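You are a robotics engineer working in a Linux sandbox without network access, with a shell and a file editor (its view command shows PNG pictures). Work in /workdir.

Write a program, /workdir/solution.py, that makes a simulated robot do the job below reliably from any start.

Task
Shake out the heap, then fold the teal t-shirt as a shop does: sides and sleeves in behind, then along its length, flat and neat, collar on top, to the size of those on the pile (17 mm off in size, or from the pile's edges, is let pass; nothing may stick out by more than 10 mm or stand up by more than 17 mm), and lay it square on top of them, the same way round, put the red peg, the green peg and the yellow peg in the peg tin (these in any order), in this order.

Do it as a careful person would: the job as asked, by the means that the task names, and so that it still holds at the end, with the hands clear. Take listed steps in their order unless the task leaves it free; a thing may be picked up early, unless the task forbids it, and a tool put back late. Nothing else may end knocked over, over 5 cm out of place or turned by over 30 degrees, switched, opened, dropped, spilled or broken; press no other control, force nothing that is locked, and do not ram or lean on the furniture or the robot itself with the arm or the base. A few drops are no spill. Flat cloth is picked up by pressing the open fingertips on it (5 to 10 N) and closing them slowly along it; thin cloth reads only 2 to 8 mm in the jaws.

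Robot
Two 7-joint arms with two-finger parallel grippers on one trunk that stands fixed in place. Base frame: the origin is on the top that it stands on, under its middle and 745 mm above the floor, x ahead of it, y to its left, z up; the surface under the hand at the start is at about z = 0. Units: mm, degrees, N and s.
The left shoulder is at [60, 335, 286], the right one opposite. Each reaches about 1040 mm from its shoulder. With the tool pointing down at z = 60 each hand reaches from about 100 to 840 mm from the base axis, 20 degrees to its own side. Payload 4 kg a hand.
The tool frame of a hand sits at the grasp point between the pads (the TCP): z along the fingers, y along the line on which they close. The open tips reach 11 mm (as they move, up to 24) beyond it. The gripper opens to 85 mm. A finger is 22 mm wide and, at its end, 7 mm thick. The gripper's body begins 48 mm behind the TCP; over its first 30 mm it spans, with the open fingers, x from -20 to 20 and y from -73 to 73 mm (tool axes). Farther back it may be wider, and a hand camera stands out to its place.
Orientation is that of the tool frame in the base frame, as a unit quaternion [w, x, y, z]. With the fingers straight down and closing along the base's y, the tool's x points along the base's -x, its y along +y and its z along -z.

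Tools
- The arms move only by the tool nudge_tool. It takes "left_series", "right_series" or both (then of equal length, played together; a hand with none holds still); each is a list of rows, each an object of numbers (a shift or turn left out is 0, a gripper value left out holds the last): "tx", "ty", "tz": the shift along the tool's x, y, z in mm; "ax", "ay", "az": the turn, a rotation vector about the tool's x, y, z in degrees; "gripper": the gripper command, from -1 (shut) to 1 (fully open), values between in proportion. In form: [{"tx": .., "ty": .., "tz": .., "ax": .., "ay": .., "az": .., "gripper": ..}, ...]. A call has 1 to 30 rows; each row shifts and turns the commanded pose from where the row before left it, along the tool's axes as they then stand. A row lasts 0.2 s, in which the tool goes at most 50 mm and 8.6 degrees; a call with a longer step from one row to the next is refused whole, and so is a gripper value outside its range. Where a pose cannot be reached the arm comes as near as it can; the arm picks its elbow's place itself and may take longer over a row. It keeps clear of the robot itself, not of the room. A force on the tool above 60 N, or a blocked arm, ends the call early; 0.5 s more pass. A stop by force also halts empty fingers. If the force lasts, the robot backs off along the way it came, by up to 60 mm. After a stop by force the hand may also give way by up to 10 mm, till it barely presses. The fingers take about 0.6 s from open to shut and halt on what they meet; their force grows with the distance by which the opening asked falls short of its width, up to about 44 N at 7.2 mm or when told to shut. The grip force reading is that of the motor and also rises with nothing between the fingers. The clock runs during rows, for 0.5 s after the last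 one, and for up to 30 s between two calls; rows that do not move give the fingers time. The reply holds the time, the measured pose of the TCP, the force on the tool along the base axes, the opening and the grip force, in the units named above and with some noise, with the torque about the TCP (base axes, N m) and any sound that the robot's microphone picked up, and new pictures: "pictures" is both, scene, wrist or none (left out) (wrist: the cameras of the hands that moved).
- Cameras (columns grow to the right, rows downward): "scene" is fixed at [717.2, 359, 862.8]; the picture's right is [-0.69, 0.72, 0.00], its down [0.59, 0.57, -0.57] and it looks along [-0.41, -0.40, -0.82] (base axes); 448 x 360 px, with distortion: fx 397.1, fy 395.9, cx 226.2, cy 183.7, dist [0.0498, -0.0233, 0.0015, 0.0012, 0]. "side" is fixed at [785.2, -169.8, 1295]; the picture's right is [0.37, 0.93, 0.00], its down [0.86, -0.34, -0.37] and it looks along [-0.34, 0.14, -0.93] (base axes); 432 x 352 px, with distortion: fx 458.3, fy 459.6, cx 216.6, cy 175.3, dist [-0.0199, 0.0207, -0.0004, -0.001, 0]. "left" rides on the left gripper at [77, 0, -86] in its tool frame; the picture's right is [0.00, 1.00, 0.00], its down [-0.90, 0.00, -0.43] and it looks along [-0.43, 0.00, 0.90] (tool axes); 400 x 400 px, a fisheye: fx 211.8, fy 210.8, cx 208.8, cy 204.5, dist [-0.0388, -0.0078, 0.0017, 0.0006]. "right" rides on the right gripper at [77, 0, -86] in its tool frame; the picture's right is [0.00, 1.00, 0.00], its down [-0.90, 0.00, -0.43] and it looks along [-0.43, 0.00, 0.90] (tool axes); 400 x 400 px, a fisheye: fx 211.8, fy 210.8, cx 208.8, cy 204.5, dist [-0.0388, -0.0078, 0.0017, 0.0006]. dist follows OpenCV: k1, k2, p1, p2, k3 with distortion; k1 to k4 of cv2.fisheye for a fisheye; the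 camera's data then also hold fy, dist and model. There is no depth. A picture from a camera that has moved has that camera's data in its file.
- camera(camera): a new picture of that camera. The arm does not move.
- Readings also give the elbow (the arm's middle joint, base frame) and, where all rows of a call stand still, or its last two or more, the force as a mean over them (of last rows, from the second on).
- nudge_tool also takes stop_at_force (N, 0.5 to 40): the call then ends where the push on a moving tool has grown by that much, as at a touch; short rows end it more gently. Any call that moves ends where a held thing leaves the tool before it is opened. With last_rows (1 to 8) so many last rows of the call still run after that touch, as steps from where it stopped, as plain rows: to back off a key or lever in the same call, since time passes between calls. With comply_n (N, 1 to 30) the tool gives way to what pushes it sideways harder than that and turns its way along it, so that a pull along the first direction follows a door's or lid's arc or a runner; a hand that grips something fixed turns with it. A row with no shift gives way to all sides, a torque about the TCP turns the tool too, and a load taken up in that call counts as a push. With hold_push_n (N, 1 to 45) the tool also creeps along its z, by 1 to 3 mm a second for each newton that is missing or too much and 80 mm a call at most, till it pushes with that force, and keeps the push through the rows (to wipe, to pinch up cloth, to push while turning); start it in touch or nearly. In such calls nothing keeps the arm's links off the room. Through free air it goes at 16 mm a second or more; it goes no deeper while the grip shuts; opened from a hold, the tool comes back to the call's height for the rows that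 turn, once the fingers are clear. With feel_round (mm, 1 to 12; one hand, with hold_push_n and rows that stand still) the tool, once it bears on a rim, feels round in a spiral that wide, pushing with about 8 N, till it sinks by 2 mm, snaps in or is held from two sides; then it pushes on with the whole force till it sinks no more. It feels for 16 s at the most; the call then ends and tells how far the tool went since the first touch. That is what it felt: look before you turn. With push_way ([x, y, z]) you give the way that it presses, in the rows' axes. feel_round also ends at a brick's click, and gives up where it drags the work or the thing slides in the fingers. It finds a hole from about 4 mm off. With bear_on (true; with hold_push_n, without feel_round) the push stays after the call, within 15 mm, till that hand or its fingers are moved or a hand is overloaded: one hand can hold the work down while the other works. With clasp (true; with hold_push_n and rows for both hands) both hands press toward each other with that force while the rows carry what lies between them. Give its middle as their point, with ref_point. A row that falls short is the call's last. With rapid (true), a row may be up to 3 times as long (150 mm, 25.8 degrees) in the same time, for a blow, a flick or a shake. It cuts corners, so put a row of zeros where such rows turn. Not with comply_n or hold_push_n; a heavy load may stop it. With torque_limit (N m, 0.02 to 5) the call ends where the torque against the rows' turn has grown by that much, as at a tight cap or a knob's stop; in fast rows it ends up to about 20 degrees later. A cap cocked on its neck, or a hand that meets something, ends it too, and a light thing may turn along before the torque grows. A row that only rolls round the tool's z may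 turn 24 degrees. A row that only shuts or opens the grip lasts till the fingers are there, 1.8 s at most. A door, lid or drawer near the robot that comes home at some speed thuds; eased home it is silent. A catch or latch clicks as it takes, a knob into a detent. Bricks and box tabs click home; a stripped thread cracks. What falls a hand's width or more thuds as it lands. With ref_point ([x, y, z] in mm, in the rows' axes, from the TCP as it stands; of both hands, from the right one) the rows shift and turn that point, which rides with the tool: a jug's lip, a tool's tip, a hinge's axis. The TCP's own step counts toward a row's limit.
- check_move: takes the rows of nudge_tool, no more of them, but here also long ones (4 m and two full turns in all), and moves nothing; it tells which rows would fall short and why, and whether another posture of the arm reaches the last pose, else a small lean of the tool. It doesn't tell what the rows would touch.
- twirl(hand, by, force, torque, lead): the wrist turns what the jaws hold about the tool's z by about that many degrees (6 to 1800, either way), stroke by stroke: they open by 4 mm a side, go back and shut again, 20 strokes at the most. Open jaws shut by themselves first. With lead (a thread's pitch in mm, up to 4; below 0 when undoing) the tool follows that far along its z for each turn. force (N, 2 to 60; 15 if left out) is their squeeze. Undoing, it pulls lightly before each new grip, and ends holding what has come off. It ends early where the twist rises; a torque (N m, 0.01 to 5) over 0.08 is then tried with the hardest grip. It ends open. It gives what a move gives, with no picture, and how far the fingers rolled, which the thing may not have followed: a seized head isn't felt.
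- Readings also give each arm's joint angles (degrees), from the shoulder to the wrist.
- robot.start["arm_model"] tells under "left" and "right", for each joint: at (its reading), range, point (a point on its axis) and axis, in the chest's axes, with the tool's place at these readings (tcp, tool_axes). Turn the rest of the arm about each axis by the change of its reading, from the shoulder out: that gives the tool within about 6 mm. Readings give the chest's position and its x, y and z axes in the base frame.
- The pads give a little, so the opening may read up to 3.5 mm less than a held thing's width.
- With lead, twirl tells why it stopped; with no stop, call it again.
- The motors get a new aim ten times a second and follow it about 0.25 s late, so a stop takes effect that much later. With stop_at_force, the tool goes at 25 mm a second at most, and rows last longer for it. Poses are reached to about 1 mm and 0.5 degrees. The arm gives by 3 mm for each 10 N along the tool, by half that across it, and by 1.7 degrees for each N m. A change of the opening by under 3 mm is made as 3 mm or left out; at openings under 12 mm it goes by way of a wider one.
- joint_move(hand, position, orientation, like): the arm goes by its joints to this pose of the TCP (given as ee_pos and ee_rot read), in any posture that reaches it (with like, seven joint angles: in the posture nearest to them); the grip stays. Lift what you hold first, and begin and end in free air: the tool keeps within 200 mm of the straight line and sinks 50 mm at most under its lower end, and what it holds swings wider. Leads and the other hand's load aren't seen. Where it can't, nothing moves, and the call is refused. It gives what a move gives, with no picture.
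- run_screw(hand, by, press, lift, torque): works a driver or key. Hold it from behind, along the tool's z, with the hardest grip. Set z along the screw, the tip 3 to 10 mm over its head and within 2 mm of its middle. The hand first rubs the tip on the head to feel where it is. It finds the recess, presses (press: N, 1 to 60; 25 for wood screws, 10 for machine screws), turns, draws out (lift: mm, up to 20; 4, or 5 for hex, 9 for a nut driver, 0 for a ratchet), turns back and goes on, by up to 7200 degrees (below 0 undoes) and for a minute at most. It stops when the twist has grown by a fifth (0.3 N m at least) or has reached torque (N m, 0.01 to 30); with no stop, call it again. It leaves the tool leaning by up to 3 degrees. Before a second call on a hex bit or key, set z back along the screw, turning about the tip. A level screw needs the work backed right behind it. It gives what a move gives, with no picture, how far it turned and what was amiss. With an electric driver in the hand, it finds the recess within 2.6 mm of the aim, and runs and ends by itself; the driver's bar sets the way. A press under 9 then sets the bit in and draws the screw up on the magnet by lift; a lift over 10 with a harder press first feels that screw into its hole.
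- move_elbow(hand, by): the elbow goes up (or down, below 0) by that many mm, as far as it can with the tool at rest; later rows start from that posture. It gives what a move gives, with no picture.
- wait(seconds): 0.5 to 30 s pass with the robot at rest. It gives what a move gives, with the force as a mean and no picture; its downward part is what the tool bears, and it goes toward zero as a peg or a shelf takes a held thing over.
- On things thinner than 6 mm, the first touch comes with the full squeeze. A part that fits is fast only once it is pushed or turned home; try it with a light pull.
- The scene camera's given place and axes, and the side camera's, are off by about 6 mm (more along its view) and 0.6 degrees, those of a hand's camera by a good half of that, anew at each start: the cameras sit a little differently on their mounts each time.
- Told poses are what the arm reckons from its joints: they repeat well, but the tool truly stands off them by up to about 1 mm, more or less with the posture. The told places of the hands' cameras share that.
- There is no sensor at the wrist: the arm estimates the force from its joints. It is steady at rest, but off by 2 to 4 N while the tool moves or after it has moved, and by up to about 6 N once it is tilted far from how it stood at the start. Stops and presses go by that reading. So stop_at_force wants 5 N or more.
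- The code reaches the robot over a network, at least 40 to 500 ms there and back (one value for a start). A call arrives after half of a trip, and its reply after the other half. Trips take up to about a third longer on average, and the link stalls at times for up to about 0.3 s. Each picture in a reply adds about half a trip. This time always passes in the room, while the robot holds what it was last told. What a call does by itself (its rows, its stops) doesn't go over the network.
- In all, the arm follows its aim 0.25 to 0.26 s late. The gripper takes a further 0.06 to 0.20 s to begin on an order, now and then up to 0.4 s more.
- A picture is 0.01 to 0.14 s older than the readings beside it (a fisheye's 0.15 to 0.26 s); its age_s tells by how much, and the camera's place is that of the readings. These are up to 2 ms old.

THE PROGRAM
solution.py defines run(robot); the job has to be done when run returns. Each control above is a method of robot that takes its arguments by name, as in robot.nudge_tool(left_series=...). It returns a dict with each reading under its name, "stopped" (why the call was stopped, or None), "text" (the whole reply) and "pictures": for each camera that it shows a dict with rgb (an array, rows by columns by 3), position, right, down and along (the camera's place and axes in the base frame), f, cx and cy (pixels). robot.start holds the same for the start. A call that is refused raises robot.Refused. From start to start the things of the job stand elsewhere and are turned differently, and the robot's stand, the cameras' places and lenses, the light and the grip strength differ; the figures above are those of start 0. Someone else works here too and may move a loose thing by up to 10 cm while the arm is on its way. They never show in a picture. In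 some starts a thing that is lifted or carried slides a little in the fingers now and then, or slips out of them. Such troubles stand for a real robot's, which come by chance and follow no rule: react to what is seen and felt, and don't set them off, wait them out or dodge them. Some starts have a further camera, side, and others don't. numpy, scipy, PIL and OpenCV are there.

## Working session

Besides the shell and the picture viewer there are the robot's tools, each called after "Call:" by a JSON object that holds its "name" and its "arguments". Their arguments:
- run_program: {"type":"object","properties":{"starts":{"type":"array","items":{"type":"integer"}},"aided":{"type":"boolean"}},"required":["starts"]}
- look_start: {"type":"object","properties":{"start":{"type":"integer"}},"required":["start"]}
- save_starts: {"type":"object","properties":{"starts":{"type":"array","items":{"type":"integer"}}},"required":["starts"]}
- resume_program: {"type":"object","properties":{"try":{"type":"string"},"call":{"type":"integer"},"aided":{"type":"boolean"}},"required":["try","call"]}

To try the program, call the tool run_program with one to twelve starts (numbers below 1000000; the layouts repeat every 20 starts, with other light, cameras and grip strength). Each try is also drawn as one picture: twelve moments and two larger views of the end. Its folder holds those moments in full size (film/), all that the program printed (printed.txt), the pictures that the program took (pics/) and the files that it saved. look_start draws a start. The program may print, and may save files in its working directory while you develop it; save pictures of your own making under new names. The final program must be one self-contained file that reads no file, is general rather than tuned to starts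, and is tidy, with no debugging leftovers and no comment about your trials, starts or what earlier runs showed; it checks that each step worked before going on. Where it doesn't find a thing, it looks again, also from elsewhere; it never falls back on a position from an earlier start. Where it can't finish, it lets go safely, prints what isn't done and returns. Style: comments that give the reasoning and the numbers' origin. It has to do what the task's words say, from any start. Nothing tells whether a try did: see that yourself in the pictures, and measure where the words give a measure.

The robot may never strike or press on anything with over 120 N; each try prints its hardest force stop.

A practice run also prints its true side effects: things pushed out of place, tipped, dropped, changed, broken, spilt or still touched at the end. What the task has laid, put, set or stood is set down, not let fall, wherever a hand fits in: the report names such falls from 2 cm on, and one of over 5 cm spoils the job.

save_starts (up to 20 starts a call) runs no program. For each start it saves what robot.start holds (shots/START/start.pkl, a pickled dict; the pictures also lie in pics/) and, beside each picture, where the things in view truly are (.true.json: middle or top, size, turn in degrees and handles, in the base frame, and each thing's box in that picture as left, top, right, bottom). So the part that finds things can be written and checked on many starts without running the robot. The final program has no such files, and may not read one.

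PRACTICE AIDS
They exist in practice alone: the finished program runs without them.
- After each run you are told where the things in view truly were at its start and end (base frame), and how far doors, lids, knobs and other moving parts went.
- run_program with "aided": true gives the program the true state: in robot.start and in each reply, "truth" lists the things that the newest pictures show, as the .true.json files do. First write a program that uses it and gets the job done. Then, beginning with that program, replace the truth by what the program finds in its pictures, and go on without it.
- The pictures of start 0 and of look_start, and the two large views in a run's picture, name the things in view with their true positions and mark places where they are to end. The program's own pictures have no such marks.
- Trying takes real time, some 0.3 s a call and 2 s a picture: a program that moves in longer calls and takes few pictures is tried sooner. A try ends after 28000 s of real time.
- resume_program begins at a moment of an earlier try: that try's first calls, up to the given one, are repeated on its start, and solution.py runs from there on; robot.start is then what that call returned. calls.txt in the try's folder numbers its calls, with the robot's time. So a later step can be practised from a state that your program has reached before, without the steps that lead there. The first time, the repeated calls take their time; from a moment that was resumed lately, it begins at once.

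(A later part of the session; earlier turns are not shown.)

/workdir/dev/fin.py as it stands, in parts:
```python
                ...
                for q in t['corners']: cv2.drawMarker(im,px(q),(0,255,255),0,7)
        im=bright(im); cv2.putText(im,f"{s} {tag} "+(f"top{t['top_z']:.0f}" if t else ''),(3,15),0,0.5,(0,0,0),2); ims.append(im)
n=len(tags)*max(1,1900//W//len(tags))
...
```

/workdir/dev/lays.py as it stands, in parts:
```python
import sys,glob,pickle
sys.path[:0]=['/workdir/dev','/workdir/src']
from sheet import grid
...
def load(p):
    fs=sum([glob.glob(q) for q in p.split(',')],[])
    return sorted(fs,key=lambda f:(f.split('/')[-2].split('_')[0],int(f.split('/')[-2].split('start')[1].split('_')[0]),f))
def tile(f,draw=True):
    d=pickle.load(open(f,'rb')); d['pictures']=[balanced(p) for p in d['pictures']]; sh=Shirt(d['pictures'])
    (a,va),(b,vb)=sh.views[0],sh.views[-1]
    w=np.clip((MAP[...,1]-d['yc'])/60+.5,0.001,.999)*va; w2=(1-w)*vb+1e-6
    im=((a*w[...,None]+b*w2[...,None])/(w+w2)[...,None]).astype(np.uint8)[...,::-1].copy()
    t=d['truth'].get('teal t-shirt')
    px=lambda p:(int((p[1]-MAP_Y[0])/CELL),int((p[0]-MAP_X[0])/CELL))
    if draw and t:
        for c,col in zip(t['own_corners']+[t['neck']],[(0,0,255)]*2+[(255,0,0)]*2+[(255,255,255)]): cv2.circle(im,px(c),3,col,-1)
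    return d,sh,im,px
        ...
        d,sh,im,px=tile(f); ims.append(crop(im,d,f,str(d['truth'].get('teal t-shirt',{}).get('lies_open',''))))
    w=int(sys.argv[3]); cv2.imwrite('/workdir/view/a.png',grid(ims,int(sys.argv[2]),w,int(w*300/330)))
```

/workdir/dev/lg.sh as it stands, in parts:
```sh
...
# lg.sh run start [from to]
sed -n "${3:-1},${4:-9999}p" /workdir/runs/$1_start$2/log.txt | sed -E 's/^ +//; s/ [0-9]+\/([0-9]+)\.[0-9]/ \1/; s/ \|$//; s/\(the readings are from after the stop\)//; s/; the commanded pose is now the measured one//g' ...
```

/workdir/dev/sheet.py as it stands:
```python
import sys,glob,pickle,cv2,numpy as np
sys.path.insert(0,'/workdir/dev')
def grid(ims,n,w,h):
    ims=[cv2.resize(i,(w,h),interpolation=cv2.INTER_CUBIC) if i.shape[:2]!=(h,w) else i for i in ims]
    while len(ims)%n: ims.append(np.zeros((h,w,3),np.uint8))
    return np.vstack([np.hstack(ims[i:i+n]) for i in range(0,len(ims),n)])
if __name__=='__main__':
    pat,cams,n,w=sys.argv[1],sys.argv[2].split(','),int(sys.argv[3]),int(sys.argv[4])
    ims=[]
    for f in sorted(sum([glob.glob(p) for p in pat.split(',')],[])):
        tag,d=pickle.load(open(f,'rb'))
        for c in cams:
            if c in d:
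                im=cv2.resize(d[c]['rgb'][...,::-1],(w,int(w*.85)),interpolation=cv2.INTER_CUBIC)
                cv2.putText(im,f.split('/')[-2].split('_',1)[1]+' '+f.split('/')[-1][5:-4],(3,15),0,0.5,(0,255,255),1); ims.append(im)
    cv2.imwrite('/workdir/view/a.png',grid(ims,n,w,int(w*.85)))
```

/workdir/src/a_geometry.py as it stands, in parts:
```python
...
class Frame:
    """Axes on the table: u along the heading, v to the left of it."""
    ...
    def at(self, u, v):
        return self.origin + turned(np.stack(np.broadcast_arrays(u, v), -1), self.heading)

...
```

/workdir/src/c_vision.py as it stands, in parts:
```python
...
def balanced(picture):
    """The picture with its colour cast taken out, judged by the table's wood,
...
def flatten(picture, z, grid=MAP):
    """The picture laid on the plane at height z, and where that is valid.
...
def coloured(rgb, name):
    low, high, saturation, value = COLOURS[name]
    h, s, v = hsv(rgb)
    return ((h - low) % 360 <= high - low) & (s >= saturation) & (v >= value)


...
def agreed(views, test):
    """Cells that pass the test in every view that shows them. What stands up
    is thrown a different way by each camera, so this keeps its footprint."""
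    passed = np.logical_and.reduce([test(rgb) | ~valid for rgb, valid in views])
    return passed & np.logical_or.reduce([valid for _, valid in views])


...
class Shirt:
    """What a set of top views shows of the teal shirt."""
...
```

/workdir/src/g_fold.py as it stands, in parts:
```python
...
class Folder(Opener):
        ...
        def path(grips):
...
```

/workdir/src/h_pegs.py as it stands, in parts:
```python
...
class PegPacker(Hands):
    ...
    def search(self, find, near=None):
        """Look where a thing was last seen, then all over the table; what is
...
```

View /workdir/runs/008_start7/film.png

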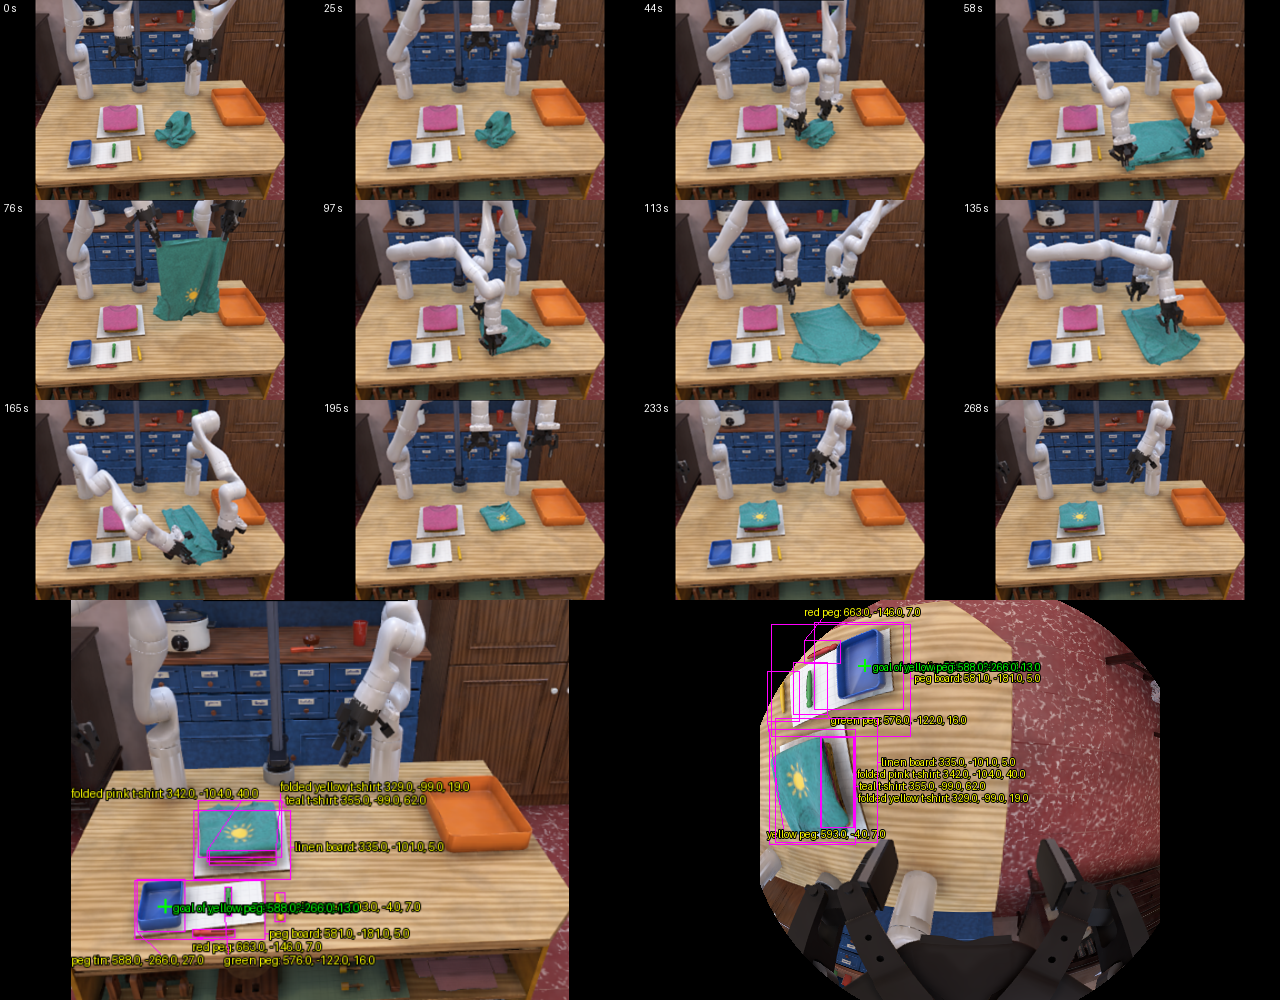

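```bash
cd /workdir; for s in 14 4 1 7; do echo == $s; grep -A6 '^strip' runs/008_start$s/log.txt | grep '#' | sed -E 's/^ +#[0-9]+ [0-9]+\/[0-9.]+//' | cut -c1-170; done; for s in 1 2 3 4 7; do echo == $s; grep -A6 '^package' runs/008_start$s/log.txt | grep '#' | tail -4| sed -E 's/^ +#[0-9]+ [0-9]+\/[0-9.]+//' | cut -c1-170; done; ls runs/008_start14/film; head -c 600 runs/008_start14/calls.txt
```

```text
== 14
 pinch n16 L[648,68,38] w45.9 f[1,1,-2] j[33,67,-104] e475 R[661,-74,38] w46.2 f[0,-1,-2] j[16,65,-97] e481
 pinch n2 L[650,66,26] w46.2 f[-1,1,2] j[33,66,-104] e466 R[661,-77,26] w46.6 f[-1,0,5] j[16,64,-97] e477
 pinch n8 L[631,63,30] w4.4 f[1,1,3] j[33,63,-104] e483 R[642,-80,30] w3.0 f[0,1,3] j[16,59,-97] e498
 fold_length n24 L[242,19,40] w4.4 f[0,0,3] j[13,22,-96] e639 R[261,-126,37] w3.0 f[0,0,1] j[17,8,-123] e650
 release n5 L[247,28,128] w30.3 f[0,2,-1] j[28,38,-114] e680 R[255,-124,126] w30.0 f[-1,0,-2] j[32,30,-131] e693
== 4
 pinch n16 L[650,146,37] w46.3 f[-1,-2,-2] j[11,58,-104] e513 R[658,1,37] w46.3 f[-1,0,0] j[21,72,-107] e447
 pinch n2 L[650,145,26] w46.3 f[-2,2,2] j[11,57,-104] e507 R[657,0,26] w46.3 f[-2,-2,4] j[21,70,-107] e442
 pinch n8 L[631,142,29] w4.1 f[0,-1,3] j[11,54,-104] e524 R[637,0,29] w4.1 f[0,0,5] j[20,67,-106] e464
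 fold_length n21 L[247,119,40] w4.1 f[2,1,0] j[8,13,-144] e654 R[254,-27,39] w3.6 f[-1,2,2] j[10,4,-131] e645
 release n9 L[204,116,109] w30.0 f[0,0,-2] j[14,29,-151] e693 R[208,-30,109] w29.5 f[-3,0,-1] j[30,19,-139] e684
== 1
 pinch n17 L[673,138,38] w46.4 f[0,0,1] j[24,64,-105] e486 R[697,-4,38] w46.4 f[-1,1,-2] j[18,78,-97] e410
 pinch n2 L[671,139,26] w46.4 f[1,0,5] j[24,62,-105] e482 R[698,-3,26] w46.4 f[-1,0,1] j[18,76,-97] e406
 pinch n8 L[652,135,28] w4.0 f[2,0,5] j[24,59,-105] e498 R[678,-7,29] w4.4 f[1,1,1] j[18,71,-95] e438
 fold_length n23 L[264,65,38] w4.0 f[2,0,4] j[-4,7,-112] e648 R[289,-80,39] w4.4 f[1,4,1] j[4,0,-98] e649
 release n9 L[220,56,107] w30.0 f[1,0,0] j[17,21,-127] e688 R[244,-88,107] w29.6 f[-1,1,0] j[30,15,-113] e691
== 7
 pinch n18 L[630,368,38] w46.1 f[1,0,1] j[20,52,-83] e542 R[662,221,41] w46.1 f[1,-3,1] j[-33,70,83] e301
 pinch n2 L[629,369,25] w46.1 f[1,-1,2] j[20,51,-83] e534 R[661,219,27] w46.4 f[2,-2,6] j[-32,70,83] e293
 pinch n8 L[609,365,28] w3.2 f[3,0,4] j[20,48,-82] e548 R[642,215,29] w2.0 f[3,0,4] j[-33,60,85] e339
 fold_length n24 L[246,279,39] w3.2 f[3,1,2] j[23,29,-109] e635 R[267,133,29] w2.0 f[2,-1,4] j[-54,-42,90] e423
 release n5 L[256,271,125] w30.1 f[1,0,-1] j[30,50,-117] e682 R[267,99,104] w30.1 f[0,-1,2] j[-60,-34,87] e517
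== 1
 pinch n8 L[407,96,32] w6.4 f[4,1,8] j[10,30,-127] e614 R[439,-37,32] w7.2 f[1,2,6] j[21,39,-92] e586
 transfer n20 L[231,-208,333] w6.4 f[0,-1,1] j[-7,79,-150] e650 R[212,-354,333] w6.8 f[0,2,-3] j[33,87,-118] e640
 transfer n16 L[449,-233,91] w6.4 f[-2,0,1] j[-2,67,-136] e498 R[433,-379,90] w6.8 f[0,2,0] j[128,42,-119] e617
 release n9 L[488,-238,160] w40.4 f[0,0,2] j[-1,84,-135] e478 R[473,-385,161] w40.0 f[-1,1,0] j[121,56,-113] e628
== 2
 pinch n8 L[389,91,32] w8.8 f[3,-1,10] j[14,29,-111] e617 R[388,-47,32] w10.5 f[4,1,10] j[24,35,-102] e602
 transfer n21 L[212,-245,296] w7.6 f[2,-5,-1] j[3,81,-113] e596 R[238,-398,311] w9.2 f[0,2,0] j[48,90,-101] e612
 transfer n15 L[396,-191,86] w8.0 f[-2,-2,6] j[21,64,-114] e533 R[433,-336,90] w9.2 f[-1,-1,2] j[114,53,-115] e573
 release n9 L[435,-179,153] w39.9 f[0,-2,0] j[23,74,-120] e549 R[470,-325,160] w39.9 f[0,-1,0] j[107,65,-110] e587
== 3
 pinch n8 L[398,37,32] w8.0 f[2,3,5] j[25,36,-108] e595 R[405,-100,32] w8.8 f[2,0,10] j[12,29,-108] e615
 transfer n21 L[254,-287,321] w7.3 f[4,1,-1] j[21,91,-138] e579 R[254,-438,328] w8.0 f[-1,4,1] j[53,83,-76] e677
 transfer n16 L[458,-273,88] w7.3 f[-1,1,2] j[35,78,-136] e444 R[471,-420,90] w8.0 f[-2,2,2] j[134,47,-97] e605
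 release n5 L[461,-264,176] w40.2 f[-2,1,-3] j[35,88,-140] e474 R[472,-424,179] w39.9 f[-2,0,-1] j[126,60,-92] e638
== 4
 pinch n8 L[382,138,32] w7.7 f[2,1,7] j[7,24,-121] e628 R[401,1,32] w6.7 f[0,1,8] j[20,38,-105] e588
 transfer n21 L[228,-200,311] w7.2 f[-1,0,-1] j[-12,80,-148] e645 R[187,-341,308] w6.7 f[-2,2,-1] j[28,85,-140] e615
 transfer n15 L[423,-259,89] w7.2 f[-1,0,-1] j[-9,70,-132] e484 R[382,-398,89] w6.7 f[-3,-1,1] j[118,41,-135] e616
 release n9 L[461,-270,157] w40.1 f[-1,1,-2] j[-8,89,-129] e447 R[421,-409,159] w40.3 f[-2,0,-1] j[110,55,-126] e629
== 7
 pinch n8 L[376,315,31] w7.6 f[4,0,7] j[12,18,-87] e641 R[414,182,33] w7.2 f[2,0,4] j[18,58,-119] e507
 transfer n21 L[214,-34,307] w7.2 f[1,-1,-1] j[-22,61,-143] e704 R[220,-183,309] w7.2 f[1,-1,-1] j[24,72,-133] e688
 transfer n15 L[412,-22,89] w7.2 f[-2,0,0] j[-12,40,-142] e618 R[426,-167,89] w7.2 f[0,-1,0] j[34,42,-70] e639
 release n9 L[452,-20,159] w40.3 f[1,2,1] j[-14,54,-138] e631 R[465,-164,160] w40.3 f[1,-1,0] j[38,56,-78] e651
00_0s.png
01_22s.png
02_40s.png
03_48s.png
04_63s.png
05_76s.png
06_88s.png
07_106s.png
08_122s.png
09_141s.png
10_171s.png
11_187s.png
1 3.2 s nudge_tool
2 12.9 s joint_move
3 21.8 s joint_move
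4 23.1 s nudge_tool
5 25.6 s nudge_tool
6 28.4 s nudge_tool
7 29.2 s check_move
8 31.8 s nudge_tool
9 32.8 s nudge_tool
10 34.9 s nudge_tool
11 38.4 s nudge_tool
12 40.0 s nudge_tool
13 40.7 s nudge_tool
14 41.5 s nudge_tool
15 42.2 s nudge_tool
16 43.0 s nudge_tool
17 43.8 s nudge_tool
18 44.5 s nudge_tool
19 45.9 s nudge_tool
20 48.4 s nudge_tool
21 52.8 s nudge_tool
22 55.1 s nudge_tool
23 57.8 s nudge_tool
24 62.8 s nudge_tool
25 63.8 s nudge_tool
26 65.9 s nudge_tool
27 68.8 s nudge_tool
28 71.4 s nudge_tool
29 76.4 s nudge_tool
3
```

```bash
cd /workdir; python3 - <<'E'
import sys
sys.path[:0]=['/workdir/dev']
from lays import *
import re
ims=[]
for s in (14,7,1,4,3,5):
    d=pickle.load(open(load(f'runs/008_start{s}/snap*_tablestereo.pkl')[0],'rb')); log=open(f'runs/008_start{s}/log.txt').read()
    m=re.search(r'fold_length n\d+ L\[(.*?)\].*? R\[(.*?)\]',log); H=[np.array(eval(x),float) for x in m.groups()]
    c=d['F'][0]; R=150; W=460
    g=np.stack(np.meshgrid(np.linspace(-R,R,W)+c[0],np.linspace(-R,R,W)+c[1],indexing='ij'),-1)
    im=flatten(balanced(d['pictures'][1]),18,g)[0][...,::-1].astype(float)
    im=np.clip((im-np.median(im[200:260,120:160],(0,1)))*2.2+[150,160,70],0,255).astype(np.uint8).copy()
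    px=lambda p:(int((p[1]-c[1]+R)/2/R*W),int((p[0]-c[0]+R)/2/R*W))
    for h in H: cv2.drawMarker(im,px(h),(0,0,255),0,12,2)
    sd=pickle.load(open(load(f'runs/008_start{s}/snap*_foldside.pkl')[-1],'rb')); sh=Shirt([balanced(p) for p in sd['pictures']],8)
    cv2.polylines(im,[np.array([px(p) for p in sh.rim])],True,(255,255,255),1)
    cv2.putText(im,str(s),(5,20),0,.7,(0,0,0),2); ims.append(im)
cv2.imwrite('view/a.png',grid(ims,3,460,460))
E
```

```text
(no output)
```

View /workdir/view/a.png

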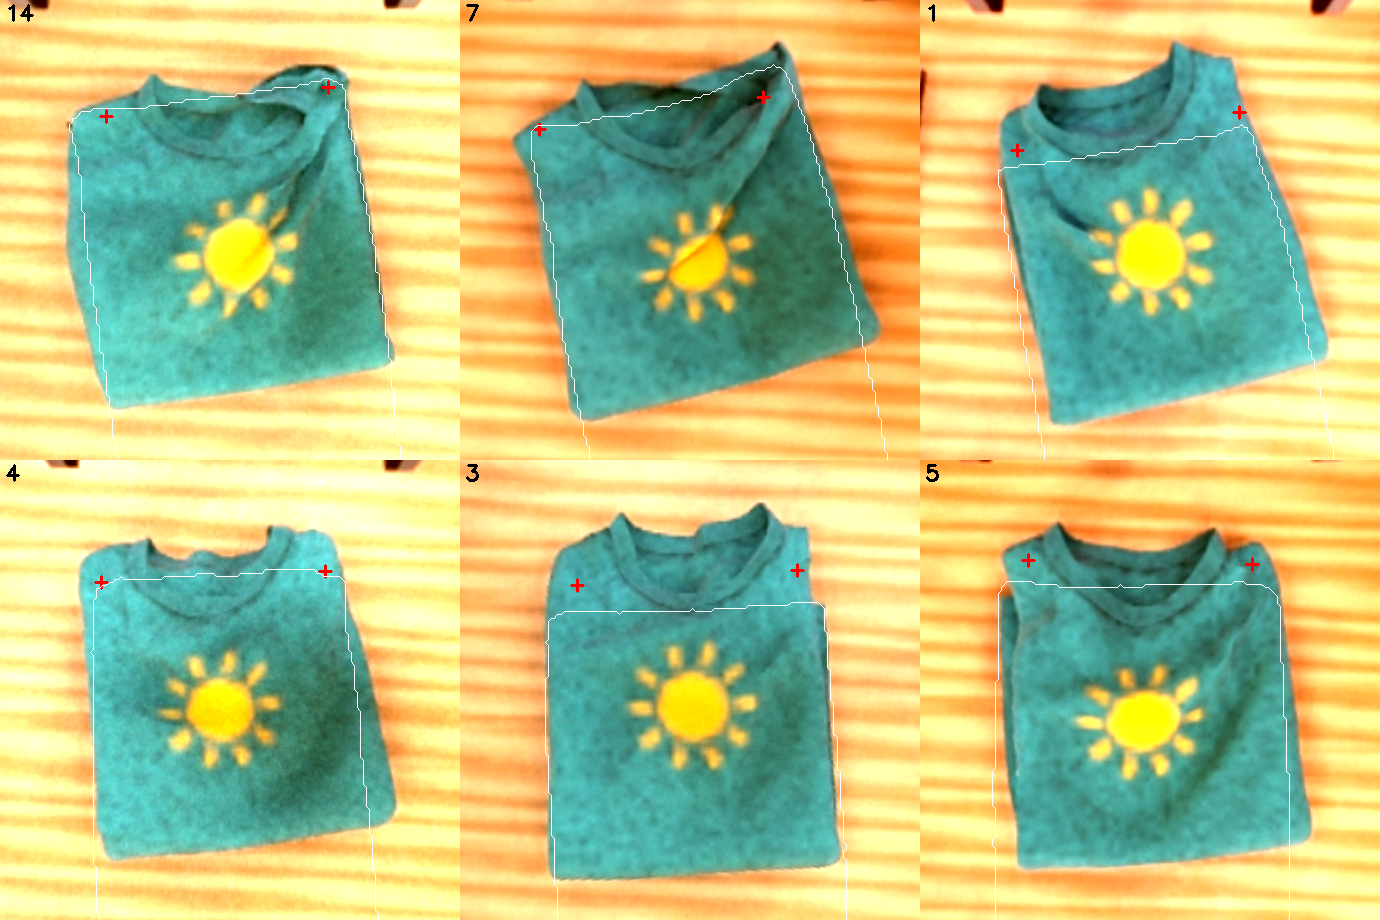

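```bash
cd /workdir; cat > /tmp/st.py <<'E'
import sys
sys.path[:0]=['/workdir/dev']
from lays import *
import time
def relief(pictures, grid, levels):
    scores=[]
    for z in levels:
        fine=[]
        for p in pictures:
            rgb,valid=flatten(p,z,grid)
            g=np.log(rgb.astype(np.float32).sum(-1)+20)
            d=cv2.GaussianBlur(g,(0,0),0.9)-cv2.GaussianBlur(g,(0,0),4)
            d/=np.sqrt(cv2.GaussianBlur(d*d,(0,0),4)+1e-5)
            fine.append(d*valid)
        s=sum(fine); pair=(s*s-sum(f*f for f in fine))/(len(fine)*(len(fine)-1))
        scores.append(cv2.GaussianBlur(pair,(0,0),6))
    scores=ndimage.gaussian_filter1d(np.array(scores),1,axis=0)
    return levels[scores.argmax(0)],scores.max(0)
ims=[]
for s in (1,2,3,4,5,6,7,9,12):
  for tag,z0 in (('pile',51),('tablestereo',0)):
    d=pickle.load(open(load(f'runs/008_start{s}/snap*_{tag}.pkl')[0],'rb')); F=Frame(*d['F']); t=d['truth']['teal t-shirt']
    g=F.at(*np.meshgrid(np.arange(-130,130,1.),np.arange(-120,120,1.),indexing='ij'))
    t0=time.time(); ps=[balanced(p) for p in d['pictures']]; H,Q=relief(ps,g,np.arange(z0-6,z0+60,1.))
    m=agreed([flatten(p,z0+25,g) for p in ps],lambda rgb:coloured(rgb,'teal')); m=ndimage.binary_erosion(ndimage.binary_fill_holes(m),iterations=10)
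    Hs=ndimage.median_filter(H,11)
    print(s,tag,'true',t['top_z'],'max',Hs[m].max(),'p99',np.percentile(Hs[m],99),'p95',np.percentile(Hs[m],95),'median',np.median(Hs[m]),'q',np.percentile(Q[m],[5,50]).round(2),round(time.time()-t0,1))
    im=cv2.applyColorMap(np.clip((Hs-z0)*255/50,0,255).astype(np.uint8),cv2.COLORMAP_TURBO); im[~m]//=3; cv2.putText(im,f'{s} {tag}',(3,15),0,.5,(255,255,255)); ims.append(im)
cv2.imwrite('view/a.png',grid(ims,6,240,260))
E
python3 /tmp/st.py
```

```text
1 pile true 87.0 max 110.0 p99 81.0 p95 79.0 median 68.0 q [0.52 0.71] 1.3
1 tablestereo true 40.0 max 29.0 p99 28.0 p95 25.0 median 16.0 q [0.52 0.72] 0.9
2 pile true 89.0 max 110.0 p99 81.0 p95 78.0 median 71.0 q [0.3  0.51] 0.9
2 tablestereo true 42.0 max 59.0 p99 58.0 p95 31.0 median 19.0 q [0.34 0.55] 0.9
3 pile true 91.0 max 110.0 p99 110.0 p95 80.0 median 67.0 q [0.23 0.43] 0.9
3 tablestereo true 35.0 max 52.0 p99 41.0 p95 39.0 median 33.0 q [0.33 0.51] 0.8
4 pile true 81.0 max 110.0 p99 108.09000000000015 p95 70.0 median 65.0 q [0.41 0.61] 0.8
4 tablestereo true 36.0 max 48.0 p99 30.0 p95 29.0 median 22.0 q [0.34 0.54] 0.8
5 pile true 83.0 max 80.0 p99 79.0 p95 78.0 median 72.0 q [0.54 0.72] 0.8
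5 tablestereo true 40.0 max 58.0 p99 30.0 p95 28.0 median 21.0 q [0.51 0.72] 0.9
6 pile true 86.0 max 110.0 p99 81.0 p95 80.0 median 71.0 q [0.41 0.58] 0.9
6 tablestereo true 44.0 max 54.0 p99 42.0 p95 39.0 median 28.0 q [0.47 0.67] 0.9
7 pile true 83.0 max 110.0 p99 105.0 p95 78.0 median 71.0 q [0.41 0.61] 0.9
7 tablestereo true 46.0 max 43.0 p99 36.0 p95 33.0 median 25.0 q [0.4  0.59] 0.9
9 pile true 90.0 max 110.0 p99 110.0 p95 87.0 median 80.0 q [0.4  0.61] 0.9
9 tablestereo true 42.0 max 59.0 p99 59.0 p95 36.0 median 30.0 q [0.45 0.67] 0.9
12 pile true 96.0 max 110.0 p99 110.0 p95 97.0 median 81.0 q [0.13 0.3 ] 0.9
12 tablestereo true 48.0 max 59.0 p99 59.0 p95 44.0 median 27.0 q [0.36 0.59] 0.8
```

View /workdir/view/a.png

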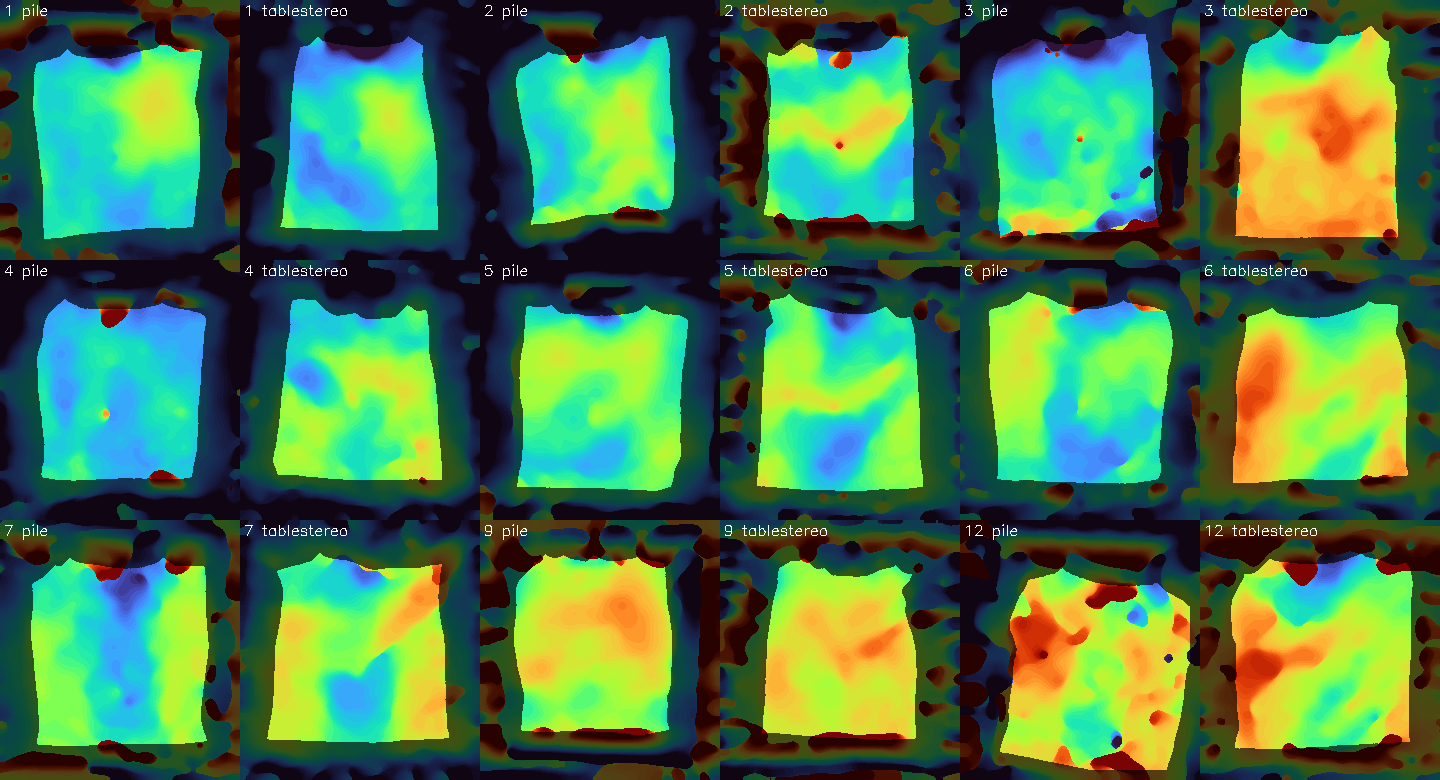

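```bash
cd /workdir; python3 - <<'E'
import sys
sys.path[:0]=['/workdir/dev']
from lays import *
np.set_printoptions(legacy='1.25',precision=1,suppress=True)
for s in (0,1,2,3,4,5,6,7,8,9,12,14):
    out=[]
    for f in load(f'runs/008_start{s}/snap*.pkl'):
        d=pickle.load(open(f,'rb'))
        if d['tag'] not in('hempass','shoulderpass','foldside') or d['truth']['teal t-shirt']['top_z']>48: continue
        a,b=[Shirt([balanced(p)],d['z']) for p in d['pictures']]
        out.append(f"{(a.middle-b.middle).round(1)} {round(100*a.area/b.area)} age{d['pictures'][0].get('age_s')}")
    print(s,' | '.join(out[-4:]))
m=pickle.load(open('shots/0/start.pkl','rb'))['arm_model']; print({k:[j['range'] for j in v['joints']] if 'joints' in v else v for k,v in m.items()} if isinstance(m,dict) else m)
E
for s in 0 7 11; do echo == $s; grep -vE '^ +#|DRY|SNAP|CHECK' runs/006_start$s/log.txt | cut -c1-110 | tail -n +4; done
```

```text
0 [ -5.3 -10.1] 100 age0.164 | [ -5.7 -12.7] 98 age0.181 | [-5.7 -9. ] 101 age0.164 | [5.6 0.7] 102 age0.169
1 [ 3.1 -2.5] 102 age0.208 | [ 2.  -4.4] 103 age0.233 | [ 4.1 -2.1] 103 age0.237 | [ 4.  -0.9] 103 age0.229
2 [-4.4  1.5] 104 age0.243 | [-4.5  5.3] 103 age0.244
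3 [-12.9  -5.6] 97 age0.218 | [-9.4 -4.3] 97 age0.22 | [-10.3  -3.9] 98 age0.224 | [-11.5   1.7] 98 age0.217
4 [0.8 7.8] 101 age0.216 | [-1.3  6. ] 102 age0.201 | [-0.7  7.1] 101 age0.201
5 [-2.3  1.2] 100 age0.171 | [-0.8  0.2] 102 age0.185 | [1.7 3.6] 99 age0.189 | [-2.1  3.5] 101 age0.182
6 [ -3.2 -14.5] 100 age0.164 | [ -5. -13.] 100 age0.167 | [ -4.7 -12. ] 102 age0.158 | [ -2.8 -13.2] 100 age0.177
7 [  2.1 -10.4] 95 age0.229 | [ 4.6 -6.3] 99 age0.231 | [ 3.3 -6.7] 98 age0.249 | [-0.8 -5.5] 99 age0.23
8 [-0.3 -6. ] 102 age0.2 | [-2.2 -7.1] 99 age0.212 | [-2.3 -5.4] 100 age0.214 | [-2.2 -1.9] 100 age0.206
9 [ 3.8 -3. ] 101 age0.168 | [ 2.8 -1.7] 102 age0.197 | [1.2 3.4] 100 age0.19
12 [ 1.6 -8.5] 98 age0.205 | [ 4.9 -8. ] 100 age0.194 | [11.2 -3.8] 99 age0.195 | [ 1.1 -1.5] 102 age0.183
14 [-2.6  2. ] 97 age0.231 | [-0.1  2. ] 98 age0.23 | [-0.2  2.7] 98 age0.239
{'left': {'at': [2.27, 12.41, -25.11, 85.34, 5.27, 83.4, 152.55], 'range': [[-175.0, 175.0], [-126.0, 126.0], [-175.0, 175.0], [2.0, 145.0], [-175.0, 175.0], [-117.0, 117.0], [-175.0, 175.0]], 'point': [[60.0, 330.0, -128.3], [60.2, 335.4, 0.0], [105.7, 339.9, 205.5], [148.0, 332.5, 411.5], [328.8, 231.3, 388.2], [422.1, 182.6, 376.1], [422.1, 182.4, 208.6]], 'axis': [[0.0, 0.0, -1.0], [0.0397, 0.9992, 0.0], [0.2148, -0.0085, 0.9766], [0.4501, 0.8883, -0.0912], [0.8814, -0.4583, -0.1146], [0.4614, 0.8872, -0.0001], [0.0002, -0.0002, -1.0]], 'slides': [False, False, False, False, False, False, False], 'tcp': [422.1, 182.4, 66.6], 'tool_axes': [[-1.0, 0.0005, -0.0002], [0.0005, 1.0, -0.0002], [0.0002, -0.0002, -1.0]]}, 'right': {'at': [0.08, 21.07, -38.54, 86.69, 13.4, 76.84, 140.19], 'range': [[-175.0, 175.0], [-126.0, 126.0], [-175.0, 175.0], [2.0, 145.0], [-175.0, 175.0], [-117.0, 117.0], [-175.0, 175.0]],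 'point': [[60.0, -330.0, -128.3], [60.0, -335.4, 0.0], [135.7, -341.6, 196.3], [207.6, -336.6, 394.1], [359.9, -201.7, 348.2], [439.1, -135.6, 324.2], [439.3, -135.6, 156.8]], 'axis': [[0.0, 0.0, 1.0], [-0.0014, 1.0, 0.0], [-0.3595, -0.0005, -0.9331], [-0.5825, 0.7814, 0.224], [-0.7486, -0.6231, 0.2268], [-0.64, 0.7683, -0.0018], [-0.0018, 0.0008, 1.0]], 'slides': [False, False, False, False, False, False, False], 'tcp': [439.5, -135.7, 14.7], 'tool_axes': [[-1.0, 0.0002, -0.0018], [0.0002, 1.0, -0.0008], [0.0018, -0.0008, -1.0]]}}
== 0
peg red [ 559.9 -129.1] 172.57845354055945
tin [ 578.6 -216.7] 4.573922634124756 [ 578.  -216.6] 4.39870023727417
slid -3.9650706837529626 slot 18 []
peg yellow [586.2 -12.6] 153.1079025581948
tin [ 577.6 -214.2] 4.5739264488220215 [ 576.6 -214.6] 4.763637065887451
slid 1.0189965320827241 slot -18 [22.873689791373874]
peg green [589.2 -75.7] 4.519129785078505
the green peg is not in the fingers
peg green [587.2 -75.2] 4.523785492867118
tin [ 578.4 -213.7] 4.763646602630615 [ 577.9 -214.6] 4.5739264488220215
slid -1.7995349106445602 slot 0 [23.2603130526248, -11.46717774227779]
wall 1798314812.9575815
== 7
peg red [ 664.8 -144. ] 86.92936047833828
the red peg is not in the fingers
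peg green [ 579.  -117.5] 1.1983208973685957
tin [ 589.5 -265.4] 3.4682233333587646 [ 589.2 -263.6] 4.763627529144287
slid -3.208142344957345 slot 18 []
peg red [ 687.6 -145. ] 87.22887463227778
tin [ 589.9 -258. ] 5.710573673248291 [ 588.6 -260.8] 4.763641834259033
slid -3.721787759635639 slot -18 [23.1759527544641]
peg yellow [598.   -0.8] 6.819829078117181
tin [ 588.3 -259.8] 5.19443416595459 [ 589.1 -260.2] 5.194436073303223
slid -5.7534579307319405 slot 0 [-16.69163139201328, 21.54437319902551]
wall 1798314834.2975695
== 11
peg red [ 611.6 -384.2] 6.2543176772065605
tin [ 611.2 -477. ] 1.9749258756637573 [ 611.9 -476. ] 2.1210930347442627
slid 0.880567783088928 slot 18 []
peg yellow [ 630.  -236.4] 0.8825694098763277
the yellow peg is not in the fingers
peg green [ 658.9 -337.3] 165.09526917495302
tin [ 611.  -475.9] 2.7263386249542236 [ 611.5 -474.2] 2.602564573287964
slid 1.0350187202457164 slot -18 [14.994190319644376]
peg yellow [ 627. -235.] -0.6441106837255378
tin [ 611.  -476.3] 2.663013458251953 [ 612.1 -475.4] 2.489546298980713
slid 1.1263541633163143 slot 0 [16.010864399363633, -17.32823046380163]
wall 1798314815.9065285
```

```bash
cd /workdir; for s in 0 7 11; do echo == $s; grep -B6 -A2 'is not in the fingers' runs/006_start$s/log.txt | sed -E 's/^ +#[0-9]+ [0-9]+\/[0-9.]+//; s/L\[.* R\[/R[/' | cut -c1-230; done; grep -h -A4 '^peg' runs/006_start10/log.txt | sed -E 's/^ +#[0-9]+ [0-9]+\/[0-9.]+//; s/L\[.* R\[/R[/' | cut -c1-130 | head -16
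```

```text
== 0
 view_from_above n5 R[529,-76,155] w85.1 f[0,-1,1] j[17,62,-19] e613
SNAP 11 pegview False
peg green [589.2 -75.7] 4.519129785078505
 pick_peg n4 R[590,-76,54] w30.4 f[1,1,2] j[14,55,-12] e543
 touch_down n13 R[590,-76,42] w30.4 f[0,0,1] j[13,54,-12] e538 STOP stopped in row 7 (right hand): the force on the tool changed by as much as was asked; the commanded pose now lies on the row's line, as far along as the tool got 
 pick_peg n4 R[591,-75,49] w0.0 f[1,1,7] j[13,54,-12] e541
the green peg is not in the fingers
 let_peg_go n6 R[589,-76,117] w23.9 f[0,-2,0] j[14,63,-13] e570
 view_from_above n5 R[519,-214,154] w85.1 f[1,1,1] j[15,55,-5] e644
== 7
peg red [ 664.8 -144. ] 86.92936047833828
 pick_peg n14 R[665,-145,54] w30.1 f[0,0,0] j[1,62,70] e513
 touch_down n13 R[666,-145,33] w30.1 f[0,0,1] j[1,60,70] e502 STOP stopped in row 12 (right hand): the force on the tool changed by as much as was asked; the commanded pose now lies on the row's line, as far along as the tool got 
 pick_peg n5 R[674,-145,36] w22.0 f[0,0,2] j[1,61,70] e497
 touch_down n6 R[674,-145,36] w22.0 f[1,-1,1] j[0,61,70] e496 STOP stopped in row 4 (right hand): the force on the tool changed by as much as was asked; the commanded pose now lies on the row's line, as far along as the tool got |
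 pick_peg n4 R[675,-145,40] w0.0 f[1,0,3] j[0,62,70] e498
the red peg is not in the fingers
 let_peg_go n6 R[674,-145,108] w23.9 f[0,-1,1] j[0,70,70] e527
 view_from_above n14 R[530,-264,155] w85.1 f[2,-1,0] j[22,56,4] e642
== 11
peg yellow [ 630.  -236.4] 0.8825694098763277
 pick_peg n4 R[631,-236,55] w30.0 f[0,2,0] j[2,53,-6] e552
 touch_down n13 R[630,-236,33] w30.0 f[0,1,0] j[2,51,-6] e542 STOP stopped in row 12 (right hand): the force on the tool changed by as much as was asked; the commanded pose now lies on the row's line, as far along as the tool got 
 pick_peg n5 R[631,-227,36] w22.0 f[0,1,0] j[2,52,-7] e541
 touch_down n5 R[630,-227,34] w22.0 f[-1,0,1] j[2,51,-8] e541 STOP stopped in row 4 (right hand): the force on the tool changed by as much as was asked; the commanded pose now lies on the row's line, as far along as the tool got |
 pick_peg n4 R[631,-226,39] w0.0 f[0,1,5] j[2,52,-8] e543
the yellow peg is not in the fingers
 let_peg_go n6 R[631,-227,108] w24.0 f[0,0,-1] j[2,60,-8] e573
 view_from_above n8 R[551,-475,156] w85.2 f[0,1,1] j[3,58,19] e629
peg red [ 605.7 -445.5] 7.063821908021296
 pick_peg n4 R[606,-445,54] w30.2 f[0,2,1] j[4,51,22] e563
 touch_down n13 R[606,-444,32] w30.2 f[-2,2,1] j[3,48,22] e553 STOP stopped in row 12 (right hand): the force on the tool changed 
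 pick_peg n4 R[606,-445,35] w14.8 f[-2,2,1] j[3,48,22] e554
 pick_peg n3 R[606,-444,85] w14.8 f[-1,0,0] j[4,54,22] e578
--
peg yellow [ 616.5 -308.9] 98.37477375717073
 pick_peg n13 R[618,-308,54] w29.5 f[-1,2,-1] j[22,53,-67] e555
 touch_down n13 R[617,-309,33] w29.5 f[-2,3,0] j[21,51,-66] e545 STOP stopped in row 12 (right hand): the force on the tool change
 pick_peg n4 R[617,-309,35] w14.8 f[-2,3,-2] j[22,51,-66] e546
 pick_peg n3 R[617,-309,85] w14.8 f[-1,0,0] j[23,57,-68] e570
--
peg green [ 705.9 -357. ] 93.2540374271285
 pick_peg n15 R[706,-358,54] w29.5 f[-2,2,0] j[-19,66,86] e491
 touch_down n13 R[706,-358,24] w29.5 f[1,3,3] j[-19,63,85] e476
 pick_peg n4 R[706,-358,25] w14.8 f[1,3,1] j[-19,63,85] e477
```

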